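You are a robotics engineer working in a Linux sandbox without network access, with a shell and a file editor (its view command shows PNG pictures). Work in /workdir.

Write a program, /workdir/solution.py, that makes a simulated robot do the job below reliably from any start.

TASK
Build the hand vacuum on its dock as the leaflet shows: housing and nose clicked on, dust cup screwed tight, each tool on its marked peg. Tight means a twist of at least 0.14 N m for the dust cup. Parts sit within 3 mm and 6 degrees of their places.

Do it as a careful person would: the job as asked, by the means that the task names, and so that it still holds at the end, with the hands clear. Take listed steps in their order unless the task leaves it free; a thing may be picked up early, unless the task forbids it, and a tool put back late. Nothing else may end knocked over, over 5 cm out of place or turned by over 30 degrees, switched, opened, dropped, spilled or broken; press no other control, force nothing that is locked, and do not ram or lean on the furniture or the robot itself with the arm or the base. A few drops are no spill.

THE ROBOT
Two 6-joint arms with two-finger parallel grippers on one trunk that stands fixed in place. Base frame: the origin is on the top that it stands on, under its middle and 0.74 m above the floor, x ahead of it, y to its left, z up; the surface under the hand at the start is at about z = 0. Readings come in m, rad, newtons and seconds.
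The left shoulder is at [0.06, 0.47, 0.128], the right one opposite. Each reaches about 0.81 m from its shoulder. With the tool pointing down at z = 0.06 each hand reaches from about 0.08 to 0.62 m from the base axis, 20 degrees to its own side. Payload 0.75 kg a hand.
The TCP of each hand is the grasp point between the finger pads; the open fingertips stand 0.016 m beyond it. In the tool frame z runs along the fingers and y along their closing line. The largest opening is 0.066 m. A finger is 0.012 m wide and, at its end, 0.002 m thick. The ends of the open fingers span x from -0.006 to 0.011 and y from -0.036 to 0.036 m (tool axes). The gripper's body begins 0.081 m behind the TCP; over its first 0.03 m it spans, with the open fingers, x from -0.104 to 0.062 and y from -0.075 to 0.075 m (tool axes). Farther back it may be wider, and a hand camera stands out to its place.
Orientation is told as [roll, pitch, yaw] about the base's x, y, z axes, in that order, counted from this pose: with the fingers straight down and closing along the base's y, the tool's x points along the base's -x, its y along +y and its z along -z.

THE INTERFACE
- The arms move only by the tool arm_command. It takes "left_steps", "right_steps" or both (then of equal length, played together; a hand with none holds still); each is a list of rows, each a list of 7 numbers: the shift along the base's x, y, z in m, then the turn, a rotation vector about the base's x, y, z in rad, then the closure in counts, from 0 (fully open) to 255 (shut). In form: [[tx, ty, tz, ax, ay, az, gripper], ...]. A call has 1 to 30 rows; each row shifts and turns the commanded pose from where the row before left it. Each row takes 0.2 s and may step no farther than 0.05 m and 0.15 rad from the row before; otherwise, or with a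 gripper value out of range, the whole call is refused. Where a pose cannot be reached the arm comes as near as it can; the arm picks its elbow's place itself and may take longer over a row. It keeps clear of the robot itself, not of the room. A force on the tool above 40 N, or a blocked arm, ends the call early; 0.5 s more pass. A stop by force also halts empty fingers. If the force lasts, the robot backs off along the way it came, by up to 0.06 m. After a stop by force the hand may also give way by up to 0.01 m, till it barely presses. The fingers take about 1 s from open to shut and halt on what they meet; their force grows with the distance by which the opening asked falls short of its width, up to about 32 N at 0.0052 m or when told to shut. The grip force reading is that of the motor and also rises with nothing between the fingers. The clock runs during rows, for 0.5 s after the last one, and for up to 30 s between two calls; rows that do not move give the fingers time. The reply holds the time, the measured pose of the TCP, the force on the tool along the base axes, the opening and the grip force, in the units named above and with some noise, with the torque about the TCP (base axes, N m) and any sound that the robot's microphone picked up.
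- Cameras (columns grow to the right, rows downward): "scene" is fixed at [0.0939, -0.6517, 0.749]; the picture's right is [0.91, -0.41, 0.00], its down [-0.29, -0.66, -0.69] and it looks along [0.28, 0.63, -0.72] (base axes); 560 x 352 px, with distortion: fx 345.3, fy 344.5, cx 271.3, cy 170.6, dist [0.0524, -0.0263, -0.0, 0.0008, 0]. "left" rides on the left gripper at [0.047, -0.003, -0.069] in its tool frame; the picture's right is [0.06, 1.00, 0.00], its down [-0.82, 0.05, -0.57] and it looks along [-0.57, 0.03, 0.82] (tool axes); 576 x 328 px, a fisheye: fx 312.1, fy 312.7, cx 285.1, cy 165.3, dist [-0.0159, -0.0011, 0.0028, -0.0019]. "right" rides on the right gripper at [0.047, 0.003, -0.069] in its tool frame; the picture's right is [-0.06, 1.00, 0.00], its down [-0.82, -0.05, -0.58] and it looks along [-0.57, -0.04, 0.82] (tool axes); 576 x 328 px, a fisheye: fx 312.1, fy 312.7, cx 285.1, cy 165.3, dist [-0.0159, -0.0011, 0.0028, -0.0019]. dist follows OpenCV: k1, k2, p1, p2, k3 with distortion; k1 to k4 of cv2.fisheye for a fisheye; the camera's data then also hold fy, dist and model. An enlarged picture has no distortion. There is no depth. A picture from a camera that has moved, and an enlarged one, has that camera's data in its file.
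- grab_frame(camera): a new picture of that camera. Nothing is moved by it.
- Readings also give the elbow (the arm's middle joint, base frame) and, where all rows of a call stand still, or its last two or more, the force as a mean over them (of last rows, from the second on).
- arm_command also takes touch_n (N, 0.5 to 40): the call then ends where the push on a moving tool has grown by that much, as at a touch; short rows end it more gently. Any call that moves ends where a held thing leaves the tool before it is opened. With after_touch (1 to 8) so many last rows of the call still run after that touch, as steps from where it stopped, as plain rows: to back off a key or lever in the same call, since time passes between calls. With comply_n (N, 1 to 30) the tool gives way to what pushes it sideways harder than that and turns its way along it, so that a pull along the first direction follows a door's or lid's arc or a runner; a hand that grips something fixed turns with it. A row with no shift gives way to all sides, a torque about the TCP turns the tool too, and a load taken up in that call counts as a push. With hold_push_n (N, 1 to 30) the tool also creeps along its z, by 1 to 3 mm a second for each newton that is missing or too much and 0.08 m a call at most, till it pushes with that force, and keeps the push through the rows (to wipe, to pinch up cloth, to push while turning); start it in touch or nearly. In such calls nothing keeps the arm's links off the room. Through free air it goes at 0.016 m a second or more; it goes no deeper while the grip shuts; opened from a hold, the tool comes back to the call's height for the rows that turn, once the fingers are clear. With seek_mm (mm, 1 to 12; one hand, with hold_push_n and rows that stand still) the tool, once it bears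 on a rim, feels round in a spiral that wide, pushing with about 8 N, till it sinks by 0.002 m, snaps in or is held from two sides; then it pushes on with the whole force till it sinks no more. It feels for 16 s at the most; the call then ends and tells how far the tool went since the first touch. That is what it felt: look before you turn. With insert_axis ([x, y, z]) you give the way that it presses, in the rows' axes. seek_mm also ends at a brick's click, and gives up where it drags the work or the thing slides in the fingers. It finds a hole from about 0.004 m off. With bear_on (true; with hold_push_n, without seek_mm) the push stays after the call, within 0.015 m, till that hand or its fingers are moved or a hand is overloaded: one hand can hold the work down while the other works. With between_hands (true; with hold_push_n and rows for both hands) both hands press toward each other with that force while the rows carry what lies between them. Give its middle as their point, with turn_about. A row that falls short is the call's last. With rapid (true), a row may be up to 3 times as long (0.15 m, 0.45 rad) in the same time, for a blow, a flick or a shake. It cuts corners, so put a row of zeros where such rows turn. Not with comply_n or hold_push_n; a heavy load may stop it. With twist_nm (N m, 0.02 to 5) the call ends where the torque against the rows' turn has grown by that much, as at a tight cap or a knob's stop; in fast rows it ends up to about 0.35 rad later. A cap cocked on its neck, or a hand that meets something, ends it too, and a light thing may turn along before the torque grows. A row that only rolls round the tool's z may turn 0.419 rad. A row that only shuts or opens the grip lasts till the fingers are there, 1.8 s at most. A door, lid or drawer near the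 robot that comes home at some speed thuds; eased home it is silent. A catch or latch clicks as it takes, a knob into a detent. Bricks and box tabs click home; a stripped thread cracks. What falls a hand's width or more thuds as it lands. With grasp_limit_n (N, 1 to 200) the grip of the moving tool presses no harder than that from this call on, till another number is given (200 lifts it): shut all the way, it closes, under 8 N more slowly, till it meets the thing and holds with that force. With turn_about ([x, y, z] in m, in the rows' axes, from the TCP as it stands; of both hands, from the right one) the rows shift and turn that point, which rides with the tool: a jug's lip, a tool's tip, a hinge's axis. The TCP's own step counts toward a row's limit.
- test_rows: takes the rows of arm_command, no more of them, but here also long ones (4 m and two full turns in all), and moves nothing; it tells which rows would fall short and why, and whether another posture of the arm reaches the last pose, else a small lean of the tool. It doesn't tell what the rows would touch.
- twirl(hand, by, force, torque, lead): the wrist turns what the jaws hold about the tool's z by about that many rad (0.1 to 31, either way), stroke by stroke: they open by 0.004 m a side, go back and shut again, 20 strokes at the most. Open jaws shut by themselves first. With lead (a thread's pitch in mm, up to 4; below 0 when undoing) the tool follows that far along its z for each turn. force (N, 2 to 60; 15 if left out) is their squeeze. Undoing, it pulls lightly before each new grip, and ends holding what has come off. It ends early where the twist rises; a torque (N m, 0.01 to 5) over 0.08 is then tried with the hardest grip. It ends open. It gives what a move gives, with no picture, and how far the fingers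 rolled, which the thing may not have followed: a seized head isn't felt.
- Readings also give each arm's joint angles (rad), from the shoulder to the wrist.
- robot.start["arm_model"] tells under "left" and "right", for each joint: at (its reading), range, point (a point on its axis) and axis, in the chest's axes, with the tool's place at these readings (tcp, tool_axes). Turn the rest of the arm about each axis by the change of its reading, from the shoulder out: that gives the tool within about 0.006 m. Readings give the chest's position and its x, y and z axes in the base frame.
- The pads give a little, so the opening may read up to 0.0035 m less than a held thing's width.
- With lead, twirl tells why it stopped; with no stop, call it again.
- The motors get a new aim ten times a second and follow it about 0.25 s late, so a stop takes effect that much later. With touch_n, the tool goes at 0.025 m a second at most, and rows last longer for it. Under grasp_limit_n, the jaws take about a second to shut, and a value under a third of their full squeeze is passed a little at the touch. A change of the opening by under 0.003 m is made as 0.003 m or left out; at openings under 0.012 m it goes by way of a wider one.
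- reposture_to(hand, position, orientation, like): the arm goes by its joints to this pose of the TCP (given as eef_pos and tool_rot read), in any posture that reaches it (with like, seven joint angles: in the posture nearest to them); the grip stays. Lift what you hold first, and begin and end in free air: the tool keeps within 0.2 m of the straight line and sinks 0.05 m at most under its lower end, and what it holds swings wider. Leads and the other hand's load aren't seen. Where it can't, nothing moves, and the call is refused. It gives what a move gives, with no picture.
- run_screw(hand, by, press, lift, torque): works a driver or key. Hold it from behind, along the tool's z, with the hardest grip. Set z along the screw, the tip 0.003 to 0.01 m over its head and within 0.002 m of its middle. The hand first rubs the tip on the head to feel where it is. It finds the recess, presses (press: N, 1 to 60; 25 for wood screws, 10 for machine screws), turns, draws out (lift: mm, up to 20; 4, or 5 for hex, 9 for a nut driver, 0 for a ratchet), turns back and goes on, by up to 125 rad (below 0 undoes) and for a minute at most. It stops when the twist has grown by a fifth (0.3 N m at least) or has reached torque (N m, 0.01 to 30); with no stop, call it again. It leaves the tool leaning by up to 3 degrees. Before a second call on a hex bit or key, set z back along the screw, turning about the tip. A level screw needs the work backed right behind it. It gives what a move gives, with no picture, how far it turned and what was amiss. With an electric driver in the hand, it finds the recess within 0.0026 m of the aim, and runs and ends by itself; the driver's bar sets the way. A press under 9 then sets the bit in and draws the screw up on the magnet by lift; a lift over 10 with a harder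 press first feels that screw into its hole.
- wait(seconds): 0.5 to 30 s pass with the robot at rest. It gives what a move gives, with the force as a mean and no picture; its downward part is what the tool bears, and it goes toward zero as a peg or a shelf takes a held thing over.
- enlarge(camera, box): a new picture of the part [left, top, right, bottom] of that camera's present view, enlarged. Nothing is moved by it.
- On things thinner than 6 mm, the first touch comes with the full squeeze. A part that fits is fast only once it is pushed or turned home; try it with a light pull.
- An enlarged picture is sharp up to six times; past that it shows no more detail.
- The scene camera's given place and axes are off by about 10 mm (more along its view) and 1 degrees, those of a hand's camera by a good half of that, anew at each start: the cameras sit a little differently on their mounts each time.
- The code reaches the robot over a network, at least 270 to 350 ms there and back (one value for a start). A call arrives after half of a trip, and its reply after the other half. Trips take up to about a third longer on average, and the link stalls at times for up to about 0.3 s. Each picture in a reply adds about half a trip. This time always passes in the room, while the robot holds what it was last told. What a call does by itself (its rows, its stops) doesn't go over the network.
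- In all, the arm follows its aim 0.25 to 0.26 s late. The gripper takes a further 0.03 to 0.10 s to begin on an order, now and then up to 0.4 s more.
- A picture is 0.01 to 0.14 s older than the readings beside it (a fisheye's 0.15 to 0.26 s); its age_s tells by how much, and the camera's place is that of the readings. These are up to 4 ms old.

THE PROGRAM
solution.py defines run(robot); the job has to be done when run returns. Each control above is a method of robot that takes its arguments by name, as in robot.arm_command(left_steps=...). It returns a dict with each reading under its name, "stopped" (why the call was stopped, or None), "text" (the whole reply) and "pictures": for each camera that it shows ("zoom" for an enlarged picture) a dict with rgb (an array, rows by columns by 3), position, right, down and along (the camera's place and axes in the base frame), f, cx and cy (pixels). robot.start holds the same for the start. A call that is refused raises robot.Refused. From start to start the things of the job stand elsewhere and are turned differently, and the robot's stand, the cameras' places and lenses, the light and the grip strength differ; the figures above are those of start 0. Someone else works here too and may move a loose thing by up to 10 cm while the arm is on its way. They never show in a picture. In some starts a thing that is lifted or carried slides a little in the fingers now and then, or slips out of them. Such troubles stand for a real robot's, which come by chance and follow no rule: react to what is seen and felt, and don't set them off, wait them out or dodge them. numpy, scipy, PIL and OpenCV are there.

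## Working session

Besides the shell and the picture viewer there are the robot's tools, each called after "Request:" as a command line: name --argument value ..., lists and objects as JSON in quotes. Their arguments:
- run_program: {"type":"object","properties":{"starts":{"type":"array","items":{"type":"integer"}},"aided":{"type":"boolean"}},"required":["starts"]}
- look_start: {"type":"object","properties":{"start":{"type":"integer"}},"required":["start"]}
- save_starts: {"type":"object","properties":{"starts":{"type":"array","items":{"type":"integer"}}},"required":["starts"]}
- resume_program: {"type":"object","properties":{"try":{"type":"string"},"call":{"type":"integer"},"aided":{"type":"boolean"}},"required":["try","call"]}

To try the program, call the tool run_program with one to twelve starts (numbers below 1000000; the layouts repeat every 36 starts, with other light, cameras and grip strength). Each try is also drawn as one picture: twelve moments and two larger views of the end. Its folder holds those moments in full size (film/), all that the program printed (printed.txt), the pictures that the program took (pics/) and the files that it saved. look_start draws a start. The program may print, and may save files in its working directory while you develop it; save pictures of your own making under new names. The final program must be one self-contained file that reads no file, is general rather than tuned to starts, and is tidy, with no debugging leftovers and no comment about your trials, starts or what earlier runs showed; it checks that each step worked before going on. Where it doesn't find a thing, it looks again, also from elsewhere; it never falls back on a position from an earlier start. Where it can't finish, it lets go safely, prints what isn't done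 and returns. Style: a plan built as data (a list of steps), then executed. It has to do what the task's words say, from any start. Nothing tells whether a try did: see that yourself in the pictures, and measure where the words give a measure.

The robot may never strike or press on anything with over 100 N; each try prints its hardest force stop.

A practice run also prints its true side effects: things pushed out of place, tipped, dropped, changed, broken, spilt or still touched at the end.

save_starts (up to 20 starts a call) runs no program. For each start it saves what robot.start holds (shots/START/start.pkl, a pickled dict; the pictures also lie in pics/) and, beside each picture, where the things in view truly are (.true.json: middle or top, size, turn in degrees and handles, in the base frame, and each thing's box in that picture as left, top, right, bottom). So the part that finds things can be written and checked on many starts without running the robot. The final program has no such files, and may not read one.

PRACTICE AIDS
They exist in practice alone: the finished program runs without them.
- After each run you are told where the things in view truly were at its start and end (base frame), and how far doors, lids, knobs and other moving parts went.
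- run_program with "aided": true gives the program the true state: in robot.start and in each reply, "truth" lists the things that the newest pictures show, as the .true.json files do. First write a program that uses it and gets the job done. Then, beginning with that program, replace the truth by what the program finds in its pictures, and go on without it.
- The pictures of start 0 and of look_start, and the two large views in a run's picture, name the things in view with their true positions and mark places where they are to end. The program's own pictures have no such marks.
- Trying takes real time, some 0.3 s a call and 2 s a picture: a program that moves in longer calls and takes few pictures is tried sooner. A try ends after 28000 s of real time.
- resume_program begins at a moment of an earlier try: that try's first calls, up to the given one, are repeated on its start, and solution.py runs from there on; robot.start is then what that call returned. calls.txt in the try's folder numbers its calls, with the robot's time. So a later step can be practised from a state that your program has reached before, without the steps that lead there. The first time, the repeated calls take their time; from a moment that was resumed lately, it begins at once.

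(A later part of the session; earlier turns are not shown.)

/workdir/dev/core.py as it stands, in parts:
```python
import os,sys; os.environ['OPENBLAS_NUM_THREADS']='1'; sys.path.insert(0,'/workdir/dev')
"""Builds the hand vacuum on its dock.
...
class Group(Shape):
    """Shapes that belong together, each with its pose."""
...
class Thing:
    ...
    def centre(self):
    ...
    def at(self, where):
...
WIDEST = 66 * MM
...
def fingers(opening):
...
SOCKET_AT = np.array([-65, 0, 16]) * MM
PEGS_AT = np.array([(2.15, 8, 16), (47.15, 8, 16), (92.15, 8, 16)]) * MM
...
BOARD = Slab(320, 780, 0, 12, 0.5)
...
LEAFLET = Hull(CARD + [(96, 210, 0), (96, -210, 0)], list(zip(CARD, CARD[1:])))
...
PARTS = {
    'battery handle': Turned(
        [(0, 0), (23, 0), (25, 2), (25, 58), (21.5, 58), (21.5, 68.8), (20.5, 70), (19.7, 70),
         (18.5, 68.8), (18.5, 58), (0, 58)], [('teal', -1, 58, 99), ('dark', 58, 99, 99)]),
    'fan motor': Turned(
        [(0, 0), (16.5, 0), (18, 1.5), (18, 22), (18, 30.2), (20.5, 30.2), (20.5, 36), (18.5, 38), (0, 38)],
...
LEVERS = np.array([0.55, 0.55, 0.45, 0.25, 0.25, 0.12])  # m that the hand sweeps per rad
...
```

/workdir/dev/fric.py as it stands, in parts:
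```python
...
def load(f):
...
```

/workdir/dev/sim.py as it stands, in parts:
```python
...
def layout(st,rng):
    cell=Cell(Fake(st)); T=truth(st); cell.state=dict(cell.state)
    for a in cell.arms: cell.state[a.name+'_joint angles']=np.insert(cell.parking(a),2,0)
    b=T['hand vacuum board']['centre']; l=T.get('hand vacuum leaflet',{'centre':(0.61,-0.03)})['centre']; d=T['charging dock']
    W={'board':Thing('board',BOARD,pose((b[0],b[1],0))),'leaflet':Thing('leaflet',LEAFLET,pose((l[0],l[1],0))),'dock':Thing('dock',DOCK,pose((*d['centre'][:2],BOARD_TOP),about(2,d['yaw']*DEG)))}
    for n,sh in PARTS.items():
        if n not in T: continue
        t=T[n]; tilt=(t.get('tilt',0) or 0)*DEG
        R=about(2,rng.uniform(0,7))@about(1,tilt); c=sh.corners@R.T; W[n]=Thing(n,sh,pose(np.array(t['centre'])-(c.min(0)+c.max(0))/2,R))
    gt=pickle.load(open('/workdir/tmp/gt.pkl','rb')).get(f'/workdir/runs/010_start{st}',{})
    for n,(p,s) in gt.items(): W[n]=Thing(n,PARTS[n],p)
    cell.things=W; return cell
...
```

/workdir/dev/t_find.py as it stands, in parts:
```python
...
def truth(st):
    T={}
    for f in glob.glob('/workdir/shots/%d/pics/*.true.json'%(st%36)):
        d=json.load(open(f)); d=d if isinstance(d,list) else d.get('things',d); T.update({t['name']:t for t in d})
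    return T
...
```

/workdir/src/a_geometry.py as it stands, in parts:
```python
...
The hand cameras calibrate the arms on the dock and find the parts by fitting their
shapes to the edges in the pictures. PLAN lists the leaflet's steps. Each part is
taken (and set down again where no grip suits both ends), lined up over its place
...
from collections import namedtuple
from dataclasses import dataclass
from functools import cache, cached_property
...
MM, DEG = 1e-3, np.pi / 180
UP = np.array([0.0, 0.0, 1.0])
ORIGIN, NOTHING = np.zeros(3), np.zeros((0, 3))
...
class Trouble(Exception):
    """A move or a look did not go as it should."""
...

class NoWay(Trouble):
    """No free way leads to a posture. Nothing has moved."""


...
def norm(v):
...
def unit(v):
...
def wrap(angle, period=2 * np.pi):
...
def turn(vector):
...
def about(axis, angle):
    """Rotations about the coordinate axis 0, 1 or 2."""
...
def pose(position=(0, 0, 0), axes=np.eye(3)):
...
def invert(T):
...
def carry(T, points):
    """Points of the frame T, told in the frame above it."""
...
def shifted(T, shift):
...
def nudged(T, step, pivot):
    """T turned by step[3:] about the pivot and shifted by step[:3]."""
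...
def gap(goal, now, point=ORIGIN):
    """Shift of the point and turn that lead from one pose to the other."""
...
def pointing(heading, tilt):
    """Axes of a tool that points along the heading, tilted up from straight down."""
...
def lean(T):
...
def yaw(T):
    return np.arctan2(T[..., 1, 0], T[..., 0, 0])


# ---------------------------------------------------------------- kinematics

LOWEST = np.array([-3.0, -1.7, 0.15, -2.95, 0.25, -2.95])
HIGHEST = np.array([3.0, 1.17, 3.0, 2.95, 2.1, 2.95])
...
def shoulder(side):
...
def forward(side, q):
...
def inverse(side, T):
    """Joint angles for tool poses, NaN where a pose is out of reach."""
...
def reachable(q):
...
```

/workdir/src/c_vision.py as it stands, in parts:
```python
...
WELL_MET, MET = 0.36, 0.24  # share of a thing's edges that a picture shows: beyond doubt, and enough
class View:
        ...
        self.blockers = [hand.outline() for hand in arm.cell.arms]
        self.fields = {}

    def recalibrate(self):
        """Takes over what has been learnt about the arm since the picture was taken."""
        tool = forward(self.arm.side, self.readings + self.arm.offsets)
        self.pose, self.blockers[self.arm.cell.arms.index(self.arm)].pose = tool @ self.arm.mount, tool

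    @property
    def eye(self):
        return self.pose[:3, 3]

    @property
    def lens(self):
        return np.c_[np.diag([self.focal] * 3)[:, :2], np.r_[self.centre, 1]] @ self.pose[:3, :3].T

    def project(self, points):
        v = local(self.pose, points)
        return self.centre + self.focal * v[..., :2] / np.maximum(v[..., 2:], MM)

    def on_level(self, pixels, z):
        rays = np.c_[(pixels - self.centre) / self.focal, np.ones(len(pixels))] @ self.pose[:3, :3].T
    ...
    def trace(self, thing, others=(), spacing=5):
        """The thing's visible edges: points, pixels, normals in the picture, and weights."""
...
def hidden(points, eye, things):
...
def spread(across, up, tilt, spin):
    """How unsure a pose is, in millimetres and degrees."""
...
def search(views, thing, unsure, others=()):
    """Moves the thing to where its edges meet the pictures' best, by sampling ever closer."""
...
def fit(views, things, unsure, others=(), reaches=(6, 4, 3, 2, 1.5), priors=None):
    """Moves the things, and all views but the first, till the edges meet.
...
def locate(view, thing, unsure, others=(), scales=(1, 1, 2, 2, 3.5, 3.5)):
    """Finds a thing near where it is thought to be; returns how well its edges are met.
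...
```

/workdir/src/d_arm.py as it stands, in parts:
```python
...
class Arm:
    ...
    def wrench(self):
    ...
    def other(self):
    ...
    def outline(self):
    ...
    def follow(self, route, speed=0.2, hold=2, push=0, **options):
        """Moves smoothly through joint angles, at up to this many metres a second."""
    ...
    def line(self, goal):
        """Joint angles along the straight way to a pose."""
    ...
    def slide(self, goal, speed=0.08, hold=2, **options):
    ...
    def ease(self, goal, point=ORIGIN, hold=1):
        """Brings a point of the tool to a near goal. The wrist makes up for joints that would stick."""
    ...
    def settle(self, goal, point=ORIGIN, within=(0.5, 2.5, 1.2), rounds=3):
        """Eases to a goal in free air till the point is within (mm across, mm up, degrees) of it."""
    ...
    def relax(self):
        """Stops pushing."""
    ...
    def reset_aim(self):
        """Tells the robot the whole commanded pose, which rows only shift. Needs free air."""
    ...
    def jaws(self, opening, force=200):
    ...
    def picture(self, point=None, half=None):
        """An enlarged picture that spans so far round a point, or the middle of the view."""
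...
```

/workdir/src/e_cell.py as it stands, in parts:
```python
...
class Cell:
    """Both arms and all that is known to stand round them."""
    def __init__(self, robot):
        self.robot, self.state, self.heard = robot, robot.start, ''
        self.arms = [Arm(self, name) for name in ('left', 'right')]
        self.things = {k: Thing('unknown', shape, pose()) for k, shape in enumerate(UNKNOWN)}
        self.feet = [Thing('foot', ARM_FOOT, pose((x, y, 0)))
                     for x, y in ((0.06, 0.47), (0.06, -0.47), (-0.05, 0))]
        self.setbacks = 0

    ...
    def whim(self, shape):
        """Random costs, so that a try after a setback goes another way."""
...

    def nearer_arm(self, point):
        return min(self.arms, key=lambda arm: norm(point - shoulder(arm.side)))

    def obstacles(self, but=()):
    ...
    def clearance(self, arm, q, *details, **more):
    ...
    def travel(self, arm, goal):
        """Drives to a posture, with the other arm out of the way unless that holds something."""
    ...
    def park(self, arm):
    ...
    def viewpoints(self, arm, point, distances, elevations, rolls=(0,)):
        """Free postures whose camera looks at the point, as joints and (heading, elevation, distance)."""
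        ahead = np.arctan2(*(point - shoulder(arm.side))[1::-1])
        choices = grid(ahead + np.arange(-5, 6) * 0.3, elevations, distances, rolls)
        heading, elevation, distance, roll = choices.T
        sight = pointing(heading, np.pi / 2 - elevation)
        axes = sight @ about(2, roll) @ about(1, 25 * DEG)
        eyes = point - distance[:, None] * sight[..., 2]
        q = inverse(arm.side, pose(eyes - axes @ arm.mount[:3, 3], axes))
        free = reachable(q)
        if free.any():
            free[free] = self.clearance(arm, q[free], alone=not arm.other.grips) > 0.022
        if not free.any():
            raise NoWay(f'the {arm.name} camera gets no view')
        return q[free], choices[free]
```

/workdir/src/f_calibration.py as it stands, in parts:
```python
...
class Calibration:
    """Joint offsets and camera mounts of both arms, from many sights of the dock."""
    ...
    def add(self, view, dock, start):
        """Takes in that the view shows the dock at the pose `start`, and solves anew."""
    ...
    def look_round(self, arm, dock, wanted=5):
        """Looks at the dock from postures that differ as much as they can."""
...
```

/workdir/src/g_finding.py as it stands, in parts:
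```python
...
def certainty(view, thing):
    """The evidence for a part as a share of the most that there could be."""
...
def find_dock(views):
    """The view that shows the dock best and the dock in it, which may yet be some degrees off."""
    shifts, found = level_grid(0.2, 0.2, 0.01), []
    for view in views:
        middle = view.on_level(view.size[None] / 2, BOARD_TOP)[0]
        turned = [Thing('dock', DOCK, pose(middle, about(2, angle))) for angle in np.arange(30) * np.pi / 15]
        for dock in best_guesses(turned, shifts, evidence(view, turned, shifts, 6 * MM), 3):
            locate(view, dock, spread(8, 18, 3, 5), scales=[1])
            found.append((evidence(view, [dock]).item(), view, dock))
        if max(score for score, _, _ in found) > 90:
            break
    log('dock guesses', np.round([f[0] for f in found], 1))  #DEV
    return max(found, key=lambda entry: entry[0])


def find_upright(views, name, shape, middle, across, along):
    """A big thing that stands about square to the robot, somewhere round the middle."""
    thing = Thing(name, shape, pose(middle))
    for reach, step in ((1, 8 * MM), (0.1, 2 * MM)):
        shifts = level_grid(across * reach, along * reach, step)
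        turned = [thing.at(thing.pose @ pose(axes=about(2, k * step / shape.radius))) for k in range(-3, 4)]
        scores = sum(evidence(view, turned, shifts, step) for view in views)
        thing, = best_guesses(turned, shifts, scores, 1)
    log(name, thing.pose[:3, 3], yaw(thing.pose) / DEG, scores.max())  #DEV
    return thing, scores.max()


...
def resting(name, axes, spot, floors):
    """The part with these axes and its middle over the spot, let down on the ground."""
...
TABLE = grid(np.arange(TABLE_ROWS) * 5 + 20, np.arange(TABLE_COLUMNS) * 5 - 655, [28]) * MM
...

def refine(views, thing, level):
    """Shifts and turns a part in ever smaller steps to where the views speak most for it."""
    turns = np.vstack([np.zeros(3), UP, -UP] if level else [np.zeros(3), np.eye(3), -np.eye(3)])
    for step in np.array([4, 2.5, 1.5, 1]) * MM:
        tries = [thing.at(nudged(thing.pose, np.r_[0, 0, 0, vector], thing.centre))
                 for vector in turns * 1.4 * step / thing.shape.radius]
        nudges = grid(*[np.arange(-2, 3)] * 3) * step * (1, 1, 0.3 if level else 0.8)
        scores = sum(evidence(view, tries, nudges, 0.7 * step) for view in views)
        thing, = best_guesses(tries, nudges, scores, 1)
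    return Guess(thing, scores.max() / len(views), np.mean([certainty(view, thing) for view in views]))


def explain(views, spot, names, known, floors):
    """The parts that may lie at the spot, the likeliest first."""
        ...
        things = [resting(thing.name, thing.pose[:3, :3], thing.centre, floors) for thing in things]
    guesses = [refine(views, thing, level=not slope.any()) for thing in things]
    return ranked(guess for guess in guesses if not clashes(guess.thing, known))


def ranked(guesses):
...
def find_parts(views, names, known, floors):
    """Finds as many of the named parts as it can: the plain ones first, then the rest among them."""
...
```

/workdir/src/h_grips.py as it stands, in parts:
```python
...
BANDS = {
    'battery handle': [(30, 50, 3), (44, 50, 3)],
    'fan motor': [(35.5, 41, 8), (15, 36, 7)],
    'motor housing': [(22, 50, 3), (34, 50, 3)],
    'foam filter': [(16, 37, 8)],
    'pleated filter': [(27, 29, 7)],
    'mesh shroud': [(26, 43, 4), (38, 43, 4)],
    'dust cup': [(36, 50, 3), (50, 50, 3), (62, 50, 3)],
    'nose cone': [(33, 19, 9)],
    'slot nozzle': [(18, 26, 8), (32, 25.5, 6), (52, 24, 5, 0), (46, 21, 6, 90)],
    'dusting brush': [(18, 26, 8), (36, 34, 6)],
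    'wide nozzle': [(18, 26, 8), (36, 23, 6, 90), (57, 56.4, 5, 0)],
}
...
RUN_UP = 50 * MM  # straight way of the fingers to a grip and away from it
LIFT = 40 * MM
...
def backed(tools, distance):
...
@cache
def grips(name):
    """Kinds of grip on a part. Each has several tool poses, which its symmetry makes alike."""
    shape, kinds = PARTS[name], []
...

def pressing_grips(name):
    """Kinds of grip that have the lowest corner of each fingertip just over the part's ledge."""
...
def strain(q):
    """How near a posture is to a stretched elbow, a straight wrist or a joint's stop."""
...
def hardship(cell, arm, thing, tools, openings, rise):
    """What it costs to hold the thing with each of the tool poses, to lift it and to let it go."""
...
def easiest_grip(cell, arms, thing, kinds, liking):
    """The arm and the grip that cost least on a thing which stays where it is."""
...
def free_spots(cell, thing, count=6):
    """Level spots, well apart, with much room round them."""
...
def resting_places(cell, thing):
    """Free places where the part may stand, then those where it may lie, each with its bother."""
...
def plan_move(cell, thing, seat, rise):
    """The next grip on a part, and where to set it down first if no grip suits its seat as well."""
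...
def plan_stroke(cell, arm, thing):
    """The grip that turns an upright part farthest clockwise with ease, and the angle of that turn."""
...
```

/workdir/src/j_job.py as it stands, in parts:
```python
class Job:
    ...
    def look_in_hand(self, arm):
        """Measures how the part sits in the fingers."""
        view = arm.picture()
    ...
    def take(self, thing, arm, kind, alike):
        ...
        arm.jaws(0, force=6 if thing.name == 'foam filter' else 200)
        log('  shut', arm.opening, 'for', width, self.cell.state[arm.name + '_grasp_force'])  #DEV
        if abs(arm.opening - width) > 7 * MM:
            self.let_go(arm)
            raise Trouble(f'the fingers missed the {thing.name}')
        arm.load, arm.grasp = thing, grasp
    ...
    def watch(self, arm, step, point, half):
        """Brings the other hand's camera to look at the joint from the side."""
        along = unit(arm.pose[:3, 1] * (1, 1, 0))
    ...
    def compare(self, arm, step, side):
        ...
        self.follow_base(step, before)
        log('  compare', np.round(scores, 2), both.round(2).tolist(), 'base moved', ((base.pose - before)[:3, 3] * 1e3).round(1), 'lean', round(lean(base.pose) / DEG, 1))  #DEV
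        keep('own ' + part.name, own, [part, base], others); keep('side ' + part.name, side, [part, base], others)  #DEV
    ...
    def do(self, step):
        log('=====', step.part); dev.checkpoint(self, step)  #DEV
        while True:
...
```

```bash
cd /workdir && rm src/i_plan.py src/j_job.py && cat > src/i_eyes.py <<'EOF'


# ---------------------------------------------------------------- looking

SWEEP = [(0.47, 0.33), (0.33, 0.45), (0.2, 0.33), (0.36, 0.2), (0.18, 0.1), (0.34, 0.0)]
STEEP, FLAT = np.arange(0.6, 1.5, 0.12), np.arange(0.3, 1.0, 0.15)  # elevations of a camera
NEAR, HIGH = (0.19, 0.23, 0.28, 0.34), (0.42, 0.46, 0.38, 0.34, 0.3)  # its distances, the best first


class Eyes:
    """Keeps what the cell knows of the things up to date."""

    def __init__(self, cell):
        self.cell, self.things = cell, cell.things

    def others(self, *but):
        """The things that may hide another."""
        return self.cell.obstacles(['board', 'unknown', *but])

    def sight(self, arm, point, half, distances, elevations, liking, things=()):
        """A picture of the point from where little hides the things. `liking` prices each line of sight."""
        q, choices = self.cell.viewpoints(arm, point, distances, elevations)
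        eyes = (forward(arm.side, q) @ arm.mount)[:, :3, 3]
        costs = (liking(unit(point - eyes)) + 5 * abs(choices[:, 2] - distances[0]) + 0.4 * strain(q)
                 + 0.3 * norm((q - arm.joints) * LEVERS) + self.cell.whim(len(q)))
        order = np.argsort(costs)[:20]
        if things:
            spots = np.vstack([carry(thing.pose, thing.shape.corners) for thing in things])
            spots = spots[norm(spots - point) < half]
            blockers = self.others(*(thing.name for thing in things)) + [arm.other.outline()] * arm.other.grips
            costs[order] += [3 * hidden(spots, eye, blockers).mean() for eye in eyes[order]]
        for k in sorted(order, key=costs.__getitem__)[:5]:
            with suppress(NoWay):
                self.cell.travel(arm, q[k])
                return arm.picture(point, half)
        raise NoWay(f'the {arm.name} camera gets no view')

    def two_sights(self, point, half, distances, elevations, liking=lambda rays: 0, things=()):
        """Pictures of the point from two different sides."""
        arm = self.cell.nearer_arm(point)
        first = self.sight(arm, point, half, distances, elevations, liking, things)

        def elsewhere(rays):
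            return liking(rays) + 5 * np.maximum(rays @ unit(point - first.eye) - 0.65, 0)

        return [first, self.sight(arm, point, half, distances, elevations, elsewhere, things)]

    def sweep(self, arm, elevation=1.25):
        """Pictures of the arm's half of the table."""
        views = []
        for x, y in SWEEP:
            point = np.array([x, y * arm.side, 0.02])
            ahead = pointing(np.arctan2(*(point - shoulder(arm.side))[1::-1]), np.pi / 2 - elevation)[:, 2]
            with suppress(NoWay):
                views.append(self.sight(arm, point, None, HIGH, STEEP, lambda rays: 1.5 * norm(rays - ahead)))
                keep('raw', views[-1])  #DEV
        return views

    def survey(self):
        """Calibrates the arms, and finds the board, the leaflet, the dock and the parts."""
        cell, views, dock = self.cell, [], None
        for arm in cell.arms:
            arm.reset_aim()
            cell.park(arm)
        calibration = Calibration(cell)
        for arm in cell.arms:
            views += self.sweep(arm, 1.25 - 0.15 * (cell.setbacks % 3))
            if not dock:
                view, dock = find_dock(views[::-1])
                calibration.add(view, dock, dock.pose)
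            calibration.look_round(arm, dock)
        cell.park(cell.arms[-1])
        for view in views:
            view.recalibrate()
        board = find_upright(views, 'board', BOARD, (0.33, 0, 0), 0.06, 0.14)
        leaflet = find_upright(views, 'leaflet', LEAFLET, board.pose[:3, 3] + (0.28, 0, 0), 0.06, 0.14)
        self.things.clear()
        self.things.update(board=board, dock=dock, leaflet=leaflet)
        guesses = find_parts(views, list(PARTS), self.others(), [board])
        self.things.update({guess.thing.name: guess.thing for guess in guesses})
        log('found', [(g.thing.name[:4], round(float(g.share), 2)) for g in guesses]); dev.check(self.things)  #DEV
        return [guess.thing.name for guess in guesses if guess.share > 0.5]

    def close_up(self, name, loose):
        """Finds out from two sides exactly how a part lies. Tells whether it is there at all."""
        thing, known, floors = self.things[name], self.others(name), self.cell.floors
        spot, axis = np.r_[thing.centre[:2], TABLE[0, 2]], thing.pose[:3, 2]
        views = self.two_sights(thing.centre, 0.075, NEAR, STEEP, things=[thing],
                                liking=lambda rays: abs(rays[:, 2] + 0.8) + 0.8 * abs(abs(rays @ axis) - 0.65))
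        guesses = [refine(views, thing, level=False), *explain(views, spot, [name], known, floors)]
        if ranked(guesses)[0].share < 0.45:
            guesses += explain(views, spot, [other for other in loose if other != name], known, floors)
        log('look', name, [(g.thing.name[:4], int(g.evidence), round(float(g.share), 2), int(lean(g.thing.pose) / DEG)) for g in ranked(guesses)[:6]])  #DEV
        thing, _, share = ranked(guesses)[0]
        scores = fit(views, [thing], [spread(2, 2, 3, 5)], known, reaches=(8, 6, 4, 3, 2, 1.5))
        for view in views: keep('look ' + name, view, [thing], known)  #DEV
        log('  fit', scores.round(2), thing.centre, round(lean(thing.pose) / DEG, 1))  #DEV
        del self.things[name]
        if share > (0.3 if thing.name == name else 0.5) and scores.min() > MET:
            if thing.name == 'foam filter' and lean(thing.pose) > 120 * DEG:
                thing.pose = thing.pose @ pose(2 * thing.shape.middle, about(0, np.pi))
            self.things[thing.name] = thing
        return name in self.things

    def find(self, name, loose):
        """Finds a loose part exactly: where it was, else round there, else anywhere on the table."""
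        last, wrong = self.things.get(name), []
        if last and self.close_up(name, loose):
            return self.things[name]
        for elevation in [None] * bool(last) + [1.25, 0.9]:
            if elevation:
                views = [view for arm in self.cell.arms for view in self.sweep(arm, elevation)]
            else:
                views = self.two_sights(np.r_[last.centre[:2], 0.02], 0.22, HIGH[2:], STEEP[3:])
                for view in views: keep('round', view)  #DEV
            for _ in range(2):
                found = find_parts(views, [name], self.others() + wrong, self.cell.floors)
                log('search', name, elevation, [(g.thing.centre, g.share) for g in found])  #DEV
                if not found:
                    break
                self.things[name] = found[0].thing
                wrong.append(found[0].thing)
                if self.close_up(name, loose):
                    return self.things[name]
        raise Trouble(f'the {name} is nowhere to be seen')

    def find_dock(self, built):
        """Finds the dock anew, and takes what is built on it to have gone along."""
        dock, others = self.things['dock'], self.others('dock')
        for distances in (HIGH[3:], HIGH):
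            views = self.two_sights(dock.centre, 0.55 * distances[0], distances, STEEP[2:])
            seen = dock.at(dock.pose)
            if locate(views[1], seen, spread(3, 1.5, 0.5, 1.5), others) < WELL_MET:
                _, seen = find_dock(views)
                others = self.others('dock', *built)
            seen.pose = pose((*seen.pose[:2, 3], dock.pose[2, 3]), about(2, yaw(seen.pose)))
            search(views, seen, spread(3, 1.5, 0.3, 1.5), others)
            scores = fit(views, [seen], [spread(3, 1.5, 0.3, 1.5)], others)
            log('dock again', scores.round(2), (gap(seen.pose, dock.pose) * np.repeat([1e3, 1 / DEG], 3)).round(1))  #DEV
            for view in views: keep('dock again', view, [seen], others)  #DEV
            if scores.min() > MET:
                shift = level(seen.pose) @ invert(dock.pose)
                for name in ('dock', *built):
                    self.things[name].pose = shift @ self.things[name].pose
                return
        raise Trouble('the dock is not to be seen')

    def look_in_hand(self, arm):
        """Measures how the part sits in the fingers."""
        part, view = arm.load, arm.picture()
        score = locate(view, part, spread(2.5, 2.5, 4, 2), self.others())
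        log('  in hand', round(score, 2), 'moved', (gap(invert(arm.pose) @ part.pose, invert(arm.grasp), part.shape.middle) * np.repeat([1e3, 1 / DEG], 3)).round(1), 'width', arm.opening)  #DEV
        keep('hand ' + part.name, view, [part], self.others())  #DEV
        if score < MET:
            raise Trouble(f'the {part.name} is not in the fingers as it was taken')
        arm.grasp = invert(part.pose) @ arm.pose
        return view

    def compare(self, own, side, part, base, others):
        """Fits a part and its base to two pictures. The first has the say on where the part is."""
        seen, unsure, priors = part.at(part.pose), spread(2, 1.5, 0.5, 0.7), [part.pose, base.pose]
        locate(side, seen, unsure, [base, *others], scales=(1, 1.5, 3))
        side.pose = shifted(side.pose, part.centre - seen.centre)
        for scale in (1, 1.5, 3):
            part.pose, base.pose = priors
            search([own, side], base, scale * unsure, [part, *others])
            scores = fit([own, side], [part, base], [spread(1, 1, 1.5, 1.5), scale * unsure], others, priors=priors)
            log('  compare', scores.round(2).tolist(), 'base moved', ((base.pose - priors[1])[:3, 3] * 1e3).round(1), 'lean', round(lean(base.pose) / DEG, 1))  #DEV
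            if scores[:, 1].min() > MET:
                break
        keep('own ' + part.name, own, [part, base], others); keep('side ' + part.name, side, [part, base], others)  #DEV
        if scores[:, 1].min() < MET:
            raise Trouble(f'the {part.name} or its place is not where it should be seen')
EOF
cat > src/j_hands.py <<'EOF'


# ---------------------------------------------------------------- taking and leaving

STRIDE = 10 * MM  # shorter steps get lost in the joints' friction
BEARING = 5  # N by which the load on the tool grows where a part is set on something
SQUEEZE = {'foam filter': 6}  # N, for what must not get the full grip


class Hands:
    """Takes parts, carries them and lets them go."""

    def __init__(self, cell, eyes):
        self.cell, self.eyes = cell, eyes

    def reach_for(self, arm, thing, grip):
        """Brings the open fingers round a thing, after a last look at it from close by."""
        self.cell.travel(arm, inverse(arm.side, backed(thing.pose @ grip.pose, RUN_UP)))
        arm.jaws(grip.opening)
        before = thing.pose  #DEV
        view, others = arm.picture(thing.centre, 0.06), self.eyes.others()
        score = locate(view, thing, spread(1.5, 1, 1.5, 1.5), others, scales=(1, 1, 2))
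        log('reach', thing.name, arm.name, 'score', round(score, 2), 'share', round(certainty(view, thing), 2), (gap(thing.pose, before, thing.shape.middle) * np.repeat([1e3, 1 / DEG], 3)).round(1))  #DEV
        keep('take ' + thing.name, view, [thing], others)  #DEV
        if score < MET:
            raise Trouble(f'the {thing.name} is no longer where it was')
        arm.grip = grip
        arm.slide(backed(thing.pose @ grip.pose, 25 * MM), 0.1, hold=0)
        arm.slide(thing.pose @ grip.pose, 0.05, touch_n=15)
        arm.settle(thing.pose @ grip.pose, within=(1.2, 1.5, 2), rounds=2)

    @staticmethod
    def shut(arm, thing, force=None):
        arm.jaws(0, force or SQUEEZE.get(thing.name, 200))
        log('  shut', arm.opening, 'for', arm.grip.width, arm.cell.state[arm.name + '_grasp_force'])  #DEV
        if abs(arm.opening - arm.grip.width) > 7 * MM:
            raise Trouble(f'the fingers missed the {thing.name}')

    def take(self, arm, thing, grip):
        self.reach_for(arm, thing, grip)
        self.shut(arm, thing)
        arm.load, arm.grasp = thing, grip.pose
        self.lift(arm)
        self.eyes.look_in_hand(arm)

    def lift(self, arm):
        """Raises what the hand holds straight up till it is clear of all round it."""
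        goals = shifted(arm.pose, np.outer(np.arange(0, 0.13, 0.01), UP))
        q = inverse(arm.side, goals)
        count = np.argmin([*reachable(q), False])
        clear = self.cell.clearance(arm, q[:count], alone=True) > np.where(goals[:count, 2, 3] > 0.1, 0.01, 0.029)
        clear[min(count - 1, 4):] |= self.cell.clearance(arm, q[min(count - 1, 4):count], alone=True) > 0.01
        height = np.argmax(clear) if clear.any() else count - 1
        if height > 0:
            arm.slide(goals[height], 0.06)

    def let_go(self, arm):
        """Opens the fingers and draws them back."""
        arm.load, arm.claimed = None, arm.claimed[:0]
        arm.jaws(max(arm.grip.opening, min(arm.opening + 12 * MM, WIDEST) * arm.grips))
        goals = [backed(arm.pose, RUN_UP), backed(arm.pose, 0.6 * RUN_UP), shifted(arm.pose, RUN_UP * UP)]
        arm.grip = None
        for goal in goals:
            with suppress(NoWay):
                return arm.slide(goal, 0.08, hold=1)

    def carry_over(self, arm, places, rise, bothers=0):
        """Brings the held part to some height over that one of the places which suits the arm best."""
        tools = places @ arm.grasp
        costs = hardship(self.cell, arm, arm.load, tools, np.full(len(tools), arm.grip.opening), rise) + bothers
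        costs += 0.1 * np.nan_to_num(norm((inverse(arm.side, tools) - arm.joints) * LEVERS))
        log('  over', costs.min().round(2))  #DEV
        for k in np.argsort(costs)[:min(4, np.isfinite(costs).sum())]:
            with suppress(NoWay):
                self.cell.travel(arm, inverse(arm.side, shifted(tools[k], rise * UP)))
                return places[k]
        raise NoWay(f'the {arm.load.name} cannot be set down with this grip')

    @staticmethod
    def sink(arm, place, beyond):
        """Lowers the held part in strides till it bears. Returns how far over the place it then is."""
        goal, foot, free = place @ arm.grasp, invert(arm.grasp)[:3, 3], arm.wrench[2]
        height = gap(arm.load.pose, place)[2]
        for level in np.linspace(height, -beyond, int((height + beyond) / STRIDE + 0.7) + 1)[1:]:
            arm.ease(shifted(goal, level * UP), foot, hold=2)
            log('    sink', round(level * 1e3, 1), 'off', (gap(arm.load.pose, place) * np.repeat([1e3, 1 / DEG], 3)).round(1), arm.wrench.round(2))  #DEV
            if arm.wrench[2] - free > BEARING and gap(arm.load.pose, place)[2] > level + 1.5 * MM:
                break
        height = gap(arm.load.pose, place)[2]
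        arm.relax()
        return height

    def set_down(self, arm, places, bothers=0):
        """Stands or lays the held part on one of the places, turned about its axis as suits the arm."""
        turned = np.concatenate([spun(place, arm.load.shape) for place in places])
        place = self.carry_over(arm, turned, LIFT, np.repeat(bothers, len(turned) // len(places)) if np.ndim(bothers) else 0)
        arm.slide(shifted(place, 15 * MM * UP) @ arm.grasp, 0.06)
        with suppress(Trouble):
            self.eyes.look_in_hand(arm)
        self.sink(arm, place, 6 * MM)
        self.let_go(arm)

    def put_aside(self, arm):
        """Sets the held part down at a free spot, as it is held if it can neither stand nor lie."""
        part = arm.load
        bothers, places = zip(*((bother, down.pose) for bother, down in resting_places(self.cell, part)))
        try:
            self.set_down(arm, places, bothers)
        except NoWay:
            spots = free_spots(self.cell, part)
            axes = about(2, np.arange(12) * np.pi / 6) @ part.pose[:3, :3]
            self.set_down(arm, [resting(part.name, own, spot, self.cell.floors).pose for spot in spots for own in axes])

    def free(self, arm):
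        """Leaves the hand empty and away from what it has touched."""
        if arm.load and arm.opening < 0.5 * arm.grip.width:
            arm.load, arm.grip = None, None
        if arm.load:
            self.lift(arm)
            with suppress(Trouble):
                self.eyes.look_in_hand(arm)
            self.put_aside(arm)
        elif arm.grip:
            self.let_go(arm)
        elif arm.grips:
            arm.jaws(WIDEST)
EOF
cat > src/k_job.py <<'EOF'


# ---------------------------------------------------------------- the job

@dataclass(eq=False)
class Step:
    """A method of the job, and what it works on. Lengths are in millimetres."""
    action: str
    part: str = ''
    base: str = ''
    place: tuple = (0, 0, 0)  # of the part's foot, in the frame of the base
    depth: float = 0  # how far over its place the part first meets the assembly
    rest: float = 0  # how far over its place it may come to rest before it is clicked or screwed home
    drop: float = 0  # how far over its place the fingers must let it go

    def __str__(self):
        return ACTIONS[self.action].format(**vars(self))


ACTIONS = {'survey': 'find the dock and the parts', 'put': 'put the {part} on the {base}',
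           'click': 'click the {part} home', 'screw': 'screw the {part} tight', 'review': 'look over the work'}
PLAN = [
    Step('survey'),
    Step('put', 'battery handle', 'dock', SOCKET_AT / MM, depth=18),
    Step('put', 'fan motor', 'battery handle', (0, 0, 58), depth=12),
    Step('put', 'motor housing', 'battery handle', (0, 0, 58), depth=38, rest=2),
    Step('click', 'motor housing'),
    Step('put', 'foam filter', 'motor housing', (0, 0, 48), depth=34, drop=12),
    Step('put', 'pleated filter', 'motor housing', (0, 0, 70), depth=12),
    Step('put', 'mesh shroud', 'motor housing', (0, 0, 59), depth=47),
    Step('put', 'dust cup', 'motor housing', (0, 0, 48), depth=63, rest=8),
    Step('screw', 'dust cup'),
    Step('put', 'nose cone', 'dust cup', (0, 0, 75), depth=12, rest=2),
    Step('click', 'nose cone'),
    Step('put', 'slot nozzle', 'dock', PEGS_AT[0] / MM, depth=18),
    Step('put', 'dusting brush', 'dock', PEGS_AT[1] / MM, depth=18),
    Step('put', 'wide nozzle', 'dock', PEGS_AT[2] / MM, depth=18),
    Step('review'),
]
PUTTING = {step.part: step for step in PLAN if step.action == 'put'}
TOWER = list(PUTTING)[:8]  # the parts of the vacuum itself, from the bottom up
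MOST_SETBACKS = 16
HEADROOM = 20  # mm over the assembly at which a part arrives


class Job:
    """Carries out the plan. A step that fails raises Trouble, and is begun again after a look round."""

    def __init__(self, robot):
        self.cell = Cell(robot)
        self.eyes = Eyes(self.cell)
        self.hands = Hands(self.cell, self.eyes)
        self.things, self.done = self.cell.things, []

    @property
    def left(self):
        return [step for step in PLAN if step not in self.done]

    @property
    def built(self):
        return [name for name, step in PUTTING.items() if step in self.done]

    @property
    def loose(self):
        return [name for name in PUTTING if name not in self.built]

    def carry_out(self):
        shaken = False
        while self.left and self.cell.setbacks < MOST_SETBACKS:
            try:
                if shaken:
                    self.recover()
                step, shaken = self.left[0], False
                log('=====', step); dev.checkpoint(self, step)  #DEV
                getattr(self, step.action)(step)
                self.done.append(step)
                print('Done:', step)
            except Trouble as trouble:
                print('Setback:', trouble)
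                log('##### TROUBLE', trouble); dev.trouble()  #DEV
                self.cell.setbacks, shaken = self.cell.setbacks + 1, True

    def recover(self):
        for arm in self.cell.arms:
            self.hands.free(arm)
        if self.done:
            self.check_assembly()

    def clear_hands(self):
        for move, arm in itertools.product((self.hands.free, self.cell.park), self.cell.arms):
            with suppress(Trouble):
                move(arm)

    # ------------------------------------------------------------ the assembly as it is seen

    def seat(self, step):
        base = self.things[step.base].pose
        return pose(carry(base, np.array(step.place) * MM), level(base)[:3, :3])

    def support(self, step):
        """The names of the built things that carry the step's part."""
        return ['dock'] if step.base == 'dock' else TOWER[:TOWER.index(step.part)]

    def measure(self, step, own, side):
        """How far the part is from its seat in two pictures: shift and turn."""
        part, names = self.things[step.part], self.support(step)
        before = self.things[step.base].pose
        members = [(self.things[name].shape, invert(before) @ self.things[name].pose) for name in names]
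        base = Thing(step.base, Group(members), before)
        self.eyes.compare(own, side, part, base, self.eyes.others(step.part, *names))
        entry = (np.array(step.place) + 0.5 * step.depth * UP) * MM
        shift = carry(base.pose, entry) - carry(before, entry)
        spin = wrap(yaw(base.pose) - yaw(before)) if step.base == 'dock' else 0
        for name in ('dock', *self.built):
            self.things[name].pose = nudged(self.things[name].pose, np.r_[shift, 0, 0, spin], carry(before, entry))
        error = gap(part.pose, self.seat(step))[:3]
        log('   error', (error * 1e3).round(1), 'lean', round(lean(part.pose) / DEG, 1), 'yaw', round(wrap(yaw(part.pose) - yaw(self.seat(step)), np.pi) / DEG, 1))  #DEV
        return error

    def watch(self, arm, step, point, half):
        """Brings the other hand's camera to look at the joint from the side."""
        along, things = unit(arm.pose[:3, 1] * (1, 1, 0)), [self.things[step.part], self.things[step.base]]
        return self.eyes.sight(arm.other, point, half, NEAR, FLAT, things=things,
                               liking=lambda rays: 2 * abs(rays[:, 2] + 0.45) + 0.5 * abs(abs(rays @ along) - 0.7))

    def sits(self, step, own, side, rest=0):
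        """Whether two pictures show the part in its place. If so, it is known to stand there."""
        part = self.things[step.part]
        locate(own, part, spread(1.5, 2, 1.5, 1.5), self.eyes.others())
        error, seat = self.measure(step, own, side), self.seat(step)
        twist = 0 if part.shape.round else wrap(yaw(part.pose) - yaw(seat), np.pi)
        if norm(error[:2]) > 2.5 * MM or not -2.5 < error[2] / MM < rest + 2 or max(lean(part.pose), abs(twist)) > 4.5 * DEG:
            return False
        part.pose = pose(seat[:3, 3] + UP * max(error[2], 0) * (rest > 2), level(part.pose)[:3, :3])
        return True

    def check_assembly(self):
        """Finds the dock again, and strikes out what was done with a part that is not in its place."""
        self.eyes.find_dock(self.built)
        covered = False
        for name in self.built[::-1]:
            if name in TOWER and covered:
                continue
            step, part = PUTTING[name], self.things[name]
            home = all(other in self.done for other in PLAN if other.part == name)
            if self.stands(step, 0 if home else step.rest):
                covered = name in TOWER
            else:
                print(f'The {name} is not in its place.')
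                log('##### NOT IN PLACE', name)  #DEV
                self.done = [other for other in self.done if other.part != name]

    def stands(self, step, rest):
        """Looks at a built part, twice if need be, to tell whether it is still in its place."""
        part = self.things[step.part]
        for distances in (NEAR[1:], NEAR[2:]):
            before = part.pose
            views = self.eyes.two_sights(carry(before, part.shape.middle / 2), 0.075, distances, FLAT[1:], things=[part])
            with suppress(Unseen):
                if self.sits(step, *views, rest):
                    return True
            part.pose = before
        return False

    # ------------------------------------------------------------ the actions

    def survey(self, step):
        sure = self.eyes.survey()
        for name in PARTS:
            if name not in sure:
                with suppress(Trouble):
                    self.eyes.find(name, self.loose)

    def review(self, step):
        self.check_assembly()
        if self.left != [step]:
            raise Trouble('the work has come apart')

    def put(self, step):
        seat = shifted(self.seat(step), UP * step.drop * MM)
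        rise = (step.depth - step.drop + HEADROOM) * MM
        for _ in range(4):
            part = self.eyes.find(step.part, self.loose)
            move = plan_move(self.cell, part, seat, rise)
            log('plan', round(move.cost, 2), move.arm.name, 'tilt', round(np.arccos(-move.grip.pose[2, 2]) / DEG), 'direct' if move.place is None else move.place[:3, 3])  #DEV
            self.hands.take(move.arm, part, move.grip)
            if move.place is None:
                return self.put_on(move.arm, step, self.hands.carry_over(move.arm, spun(seat, part.shape), rise))
            self.hands.set_down(move.arm, [move.place])
        raise Trouble(f'no grip on the {step.part} suits its place')

    def put_on(self, arm, step, place):
        """Lines the held part up by sight, lowers it into its place and lets it go."""
        self.cell.heard, part = '', arm.load
        point, half = self.seat(step)[:3, 3] + UP * (0.7 * step.depth + 8) * MM, (45 + 0.6 * step.depth) * MM
        tool, height = place @ arm.grasp, step.depth + 9
        claimed = inverse(arm.side, np.array([tool, backed(tool, RUN_UP), shifted(tool, UP * step.depth * MM / 2)]))
        arm.claimed = claimed[reachable(claimed)]
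        arm.slide(shifted(tool, (height - step.drop) * MM * UP), 0.05)
        side = self.watch(arm, step, point, half)
        for attempt in range(6):
            place = self.line_up(arm, step, place, height * MM, side, point, half)
            dither = about(2, 2.4 * attempt) @ (0.6 * MM * np.sqrt(attempt), 0, 0)
            short = self.hands.sink(arm, shifted(place, dither + UP * step.drop * MM), 0 if step.drop else 3 * MM)
            log('  short', round(short * 1e3, 1), self.cell.heard)  #DEV
            if short < (step.rest + 2.5) * MM:
                break
            height = min(short / MM + step.drop + 10, step.depth + 9)
            arm.slide(shifted(place, UP * height * MM) @ arm.grasp, 0.04)
            side = arm.other.picture(point, half)
        else:
            raise Trouble(f'the {step.part} does not go into its place')
        self.hands.let_go(arm)
        part.pose = shifted(part.pose, -UP * step.drop * MM)
        self.inspect(arm, step, step.rest)

    def line_up(self, arm, step, place, height, side, point, half):
        """Brings the held part right over its seat, at about this height. Returns the place as now seen."""
        for _ in range(4):
            error = self.measure(step, self.eyes.look_in_hand(arm), side)
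            arm.grasp = invert(arm.load.pose) @ arm.pose
            seat = self.seat(step)
            spin = wrap(yaw(place) - yaw(seat), 1e-9 if arm.load.shape.round else np.pi)
            place = pose(seat[:3, 3], about(2, yaw(place) - spin))
            twist = abs(wrap(yaw(arm.load.pose) - yaw(place))) * (not arm.load.shape.round)
            if norm(error[:2]) < 1.2 * MM and max(lean(arm.load.pose), twist) < 2 * DEG:
                break
            arm.settle(shifted(place, height * UP) @ arm.grasp, invert(arm.grasp)[:3, 3], within=(0.8, 3, 1.5), rounds=2)
            side = arm.other.picture(point, half)
        tool = shifted(place, UP * step.drop * MM) @ arm.grasp
        if self.cell.clearance(arm, arm.line(tool)[-1:], cargo=NOTHING, alone=True) < 0:
            raise Trouble(f'the {step.part} has slid too far in the fingers')
        return place

    def inspect(self, arm, step, rest):
        """Looks with both hands at a part that the one has just let go."""
        part = self.things[step.part]
        point = carry(part.pose, part.shape.middle / 2)
        if not self.sits(step, arm.picture(part.centre, 0.07), arm.other.picture(point, 0.075), rest):
            raise Trouble(f'the {step.part} does not sit in its place')

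    def click(self, step):
        """Presses on the part's ledge with the fingertips, ever harder, till it snaps."""
        if 'snap' in self.cell.heard:
            return
        part, kinds = self.things[step.part], pressing_grips(step.part)
        arm, grip = easiest_grip(self.cell, self.cell.arms, part, kinds, 0.3 * kinds.tilts)
        self.hands.reach_for(arm, part, grip)
        self.hands.shut(arm, part)
        goal = arm.pose
        for push in (8, 13, 18, 22, 26, 30, 33):
            arm.slide(shifted(goal, UP * (arm.pose[2, 3] - goal[2, 3])), hold=2, push=push)
            log('    press', push, 'off', (gap(arm.pose, goal) * np.repeat([1e3, 1 / DEG], 3)).round(1), arm.wrench.round(2), self.cell.heard)  #DEV
            if 'snap' in self.cell.heard or arm.pose[2, 3] < goal[2, 3] - 10 * MM:
                break
        arm.relax()
        self.hands.let_go(arm)
        part.pose = level(part.pose)
        if 'snap' not in self.cell.heard:
            raise Trouble(f'the {step.part} does not click')

    def screw(self, step):
        """Turns the part clockwise, stroke by stroke, while the other hand holds its base."""
        part, base = self.things[step.part], self.things[PUTTING[step.part].base]
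        arm, kinds = self.cell.nearer_arm(part.centre), grips(base.name)
        flat = np.where((kinds.tilts > 55 * DEG) & (kinds.tilts < 95 * DEG), 1 - np.sin(kinds.tilts), np.inf)
        holder, hold = easiest_grip(self.cell, [arm.other], base, kinds, flat)
        self.hands.reach_for(holder, base, hold)
        self.hands.shut(holder, base)
        grip, angle = plan_stroke(self.cell, arm, part)
        self.hands.reach_for(arm, part, grip)
        start = level(part.pose)
        for stroke in range(dev.strokes):
            self.hands.shut(arm, part, dev.grip(stroke))
            arc = inverse(arm.side, start @ pose(axes=about(2, np.linspace(0, -angle, 13))) @ grip.pose)
            for piece in np.split(arc[1:], 2):  #DEV
                arm.follow(piece, 0.1, push=5)
                log('    turn', stroke, 'off', (gap(arm.pose @ invert(grip.pose), start) * np.repeat([1e3, 1 / DEG], 3)).round(1), arm.wrench.round(2), holder.wrench.round(2), self.cell.heard); dev.told(part.name)  #DEV
            arm.relax()
            arm.jaws(grip.opening)
            keep('turn', arm.picture(part.centre, 0.06), [part]); dev.told(part.name)  #DEV
            arm.follow(arc[::-1], 0.2)
        self.hands.let_go(arm)
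        self.hands.let_go(holder)


def run(robot):
    job = Job(robot)
    dev.resume(job, globals())  #DEV
    try:
        job.carry_out()
    finally:
        dev.ending()  #DEV
        job.clear_hands()
        for step in job.left:
            print('Not done:', step)
EOF
python3 - <<'EOF'
def sub(f,a,b,n=1):
    s=open(f).read(); assert s.count(a)>=1,(f,a); open(f,'w').write(s.replace(a,b) if n==0 else s.replace(a,b,n))
sub('src/a_geometry.py','from dataclasses','from contextlib import suppress\nfrom dataclasses')
sub('src/a_geometry.py','''class NoWay(Trouble):''','''class Unseen(Trouble):
    """A picture does not show a thing where it was thought to be."""


class NoWay(Trouble):''')
sub('src/a_geometry.py','''    return np.arctan2(T[..., 1, 0], T[..., 0, 0])
''','''    return np.arctan2(T[..., 1, 0], T[..., 0, 0])


def level(T):
    return pose(T[:3, 3], about(2, yaw(T)))
''')
sub('src/i_eyes.py',"raise Trouble(f'the {part.name} or its","raise Unseen(f'the {part.name} or its")
sub('src/i_eyes.py',"raise Trouble(f'the {part.name} is not in the fingers","raise Unseen(f'the {part.name} is not in the fingers")
sub('src/j_hands.py',"with suppress(Trouble):","with suppress(Unseen):",0)
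sub('src/j_hands.py',"for level in np.linspace(height, -beyond, int((height + beyond) / STRIDE + 0.7) + 1)[1:]:\n            arm.ease(shifted(goal, level * UP), foot, hold=2)","for stop in np.linspace(height, -beyond, int((height + beyond) / STRIDE + 0.7) + 1)[1:]:\n            arm.ease(shifted(goal, stop * UP), foot, hold=2)")
sub('src/j_hands.py',"round(level * 1e3, 1)","round(stop * 1e3, 1)")
sub('src/j_hands.py',"> level + 1.5","> stop + 1.5")
sub('src/g_finding.py','def refine(views, thing, level):','def refine(views, thing, flat):')
sub('src/g_finding.py','[np.zeros(3), UP, -UP] if level else','[np.zeros(3), UP, -UP] if flat else')
sub('src/g_finding.py','0.3 if level else 0.8','0.3 if flat else 0.8')
sub('src/g_finding.py','level=not slope.any()','flat=not slope.any()')
sub('src/i_eyes.py','level=False','flat=False')
sub('src/g_finding.py','''    return max(found, key=lambda entry: entry[0])
''','''    if not found:
        raise Unseen('no picture shows the dock')
    return max(found, key=lambda entry: entry[0])[1:]
''')
sub('src/g_finding.py','    return thing, scores.max()\n','    return thing\n')
sub('src/e_cell.py','''    def nearer_arm(self, point):''','''    @property
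    def floors(self):
        """What a loose part may rest on. Only one that has fallen can lie on the dock."""
        return [self.things[name] for name in ('board', 'dock')[:1 + bool(self.setbacks)]]

    def nearer_arm(self, point):''')
sub('src/h_grips.py','''@cache
def grips(name):''','''def spun(place, shape):
    """The poses that the shape's symmetry makes alike."""
    return place @ pose(axes=about(2, np.arange(0, 360, 10 if shape.round else 180) * DEG))


@cache
def grips(name):''')
EOF
cat > dev/hooks.py <<'EOF'
"""development hooks (stripped from the final program)"""
import os; os.environ['OPENBLAS_NUM_THREADS']='1'
import pickle,time,cv2,numpy as np,traceback,sys
np.set_printoptions(precision=4,suppress=True,linewidth=200)
PLAIN={'t','text','stopped','pictures','chest position','chest axes','truth'}
class Dev:
    n=0; t=0; k=0; truth=None; file=None; echo=False; cell=None; cp=None; stop_at=None; strokes=14; cps=0
    def grip(s,stroke): return 20
    def call(s,cell,control,arguments,reply):
        s.n+=1; s.t=reply.get('t',s.t); s.cell=cell
        if reply.get('truth'): s.truth={t['name']:t for t in reply['truth']}
        extra={k:v for k,v in reply.items() if k not in PLAIN and not k.startswith(('left_','right_'))}
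        if reply.get('stopped') or extra: log('  !!',control,reply.get('stopped'),str(extra)[:400])
        s.reply=reply
    def told(s,name):
        if s.truth and name in s.truth: log('      truth',s.truth[name])
    def trouble(s): log(''.join(traceback.format_exc().splitlines(True)[-13::2]))
    def ending(s):
        if sys.exc_info()[0]: log(traceback.format_exc())
    def check(s,things):
        import json,glob
        T={}
        for f in glob.glob('/workdir/shots/%d/pics/*.true.json'%(s.start()%36)):
            d=json.load(open(f)); d=d if isinstance(d,list) else d.get('things',d); T.update({t['name']:t for t in d})
        o=[]
        for n,t in T.items():
            if n.split()[0] in ('hand','charging'): continue
            if n not in things: o.append(n+' MISSING'); continue
            c=things[n].shape.corners@things[n].pose[:3,:3].T+things[n].pose[:3,3]; e=np.linalg.norm((c.min(0)+c.max(0))/2-t['centre'])*1e3; a=np.degrees(np.arccos(np.clip(things[n].pose[2,2],-1,1)))-(t.get('tilt') or 0)
            if e>16 or (abs(a)>12 and 'foam' not in n): o.append('%s off %.0f mm %.0f deg'%(n,e,a))
        log('survey check',o)
    def checkpoint(s,job,step):
        tag=(step.action+' '+step.part).strip().replace(' ','_')
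        if os.path.exists('cp_%s.pkl'%tag): s.cps+=1; tag+='_%d'%s.cps
        arms=[{k:(v.name if k=='load' and v else tuple(v) if k=='grip' and v else v) for k,v in a.__dict__.items() if k!='cell'} for a in job.cell.arms]
        pickle.dump(dict(call=s.n,done=[(d.action,d.part) for d in job.done],things={k:t.pose for k,t in job.things.items() if isinstance(k,str)},arms=arms,heard=job.cell.heard,setbacks=job.cell.setbacks),open('cp_%s.pkl'%tag,'wb')); log('checkpoint',tag,'call',s.n)
        if s.stop_at==(step.action,step.part): raise KeyboardInterrupt('planned stop') if 0 else SystemError('planned stop')
    def restore(s,job,f,g):
        d=pickle.load(open(f,'rb')); shapes=dict(g['PARTS'],dock=g['DOCK'],board=g['BOARD'],leaflet=g['LEAFLET']); job.things.clear(); s.n=d['call']
        job.done=[p for p in g['PLAN'] if (p.action,p.part) in d.get('done',[])]; job.cell.heard=d.get('heard',''); job.cell.setbacks=d.get('setbacks',0)
        job.things.update({k:g['Thing'](k,shapes[k],p) for k,p in d['things'].items()})
        for a,v in zip(job.cell.arms,d['arms']): a.__dict__.update(v); a.load=job.things.get(a.load); a.grip=a.grip and g['Grip'](*a.grip)
    def resume(s,job,g):
        if s.cp: s.restore(job,s.cp,g)
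    def start(s): return int(os.getcwd().split('start')[-1].split('_')[0])
dev=Dev()
def log(*a):
    if dev.echo: print(*a); return
    if dev.file is None: dev.file=open('log.txt','w')
    print('%4d %5.0f %4.0f'%(dev.n,dev.t,time.process_time()),*a,file=dev.file,flush=True)
def overlay(view,things,others=()):
    im=(255*(view.rgb[...,::-1]/255.)**0.7).astype(np.uint8).copy()
    for t in things:
        for u in view.trace(t,[*things,*others],spacing=8)[1]: cv2.circle(im,tuple(np.round(u*8).astype(int)),8,(0,0,255),-1,16,3)
    return im
def keep(tag,view,things=(),others=(),**more):
    if dev.echo: return
    dev.k+=1; name='v%03d_%s'%(dev.k,tag.replace(' ','_'))
    cell=view.arm.cell
    d=dict(png=cv2.imencode('.jpg',view.rgb,[1,98,cv2.IMWRITE_JPEG_SAMPLING_FACTOR,cv2.IMWRITE_JPEG_SAMPLING_FACTOR_444])[1],f=view.focal,c=view.centre,pose=view.pose,arm=view.arm.name,readings=view.readings,hands=[(b.name,b.pose,b.shape.members[0][0].members[0][1][1,3]*2) for b in view.blockers],
           things={t.name:t.pose for t in things},world={k:t.pose for k,t in cell.things.items()},truth=dev.truth,call=dev.n,**more)
    pickle.dump(d,open(name+'.pkl','wb')); cv2.imwrite(name+'.jpg',overlay(view,list(things),others),[1,80]); log('    kept',name)
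EOF
df -h /workdir | tail -1; du -sh runs; cat tmp/t_find.txt
```

```text
/dev/vda        252G  3.4G   78G   5% /
1.7G	runs
10 batt 0.65, fan  0.71, moto 0.63, foam 0.93, plea 0.72, mesh 0.48, dust 0.70, nose 0.56, slot 0.77, dust 0.65, wide 0.75 | 57 s
14 batt 0.70, fan  0.56, moto 0.70 BAD(15mm 1deg), foam 0.90, plea 0.67, mesh 0.53, dust 0.67, nose 0.52, slot 0.78, dust 0.74, wide 0.76 | 46 s
17 batt 0.70, fan  0.56, moto 0.64, foam 0.86, plea 0.52, mesh 0.48, dust 0.62, nose 0.45, slot 0.73, dust 0.66, wide 0.77 | 38 s
21 batt 0.66, fan  0.26, moto 0.61 BAD(14mm 0deg), foam 0.91, plea 0.59, mesh 0.44, dust 0.61, nose 0.52, slot 0.72, dust 0.65, wide 0.79 | 66 s
25 batt 0.69, fan  0.62, moto 0.61, foam 0.87, plea 0.53, mesh 0.49, dust 0.64, nose 0.42, slot 0.78, dust 0.69, wide 0.73 | 59 s
26 batt 0.77, fan  0.74, moto 0.67, foam 0.91, plea 0.66, mesh 0.50, dust 0.59, nose 0.56, slot 0.78, dust 0.69, wide 0.73 | 45 s
```

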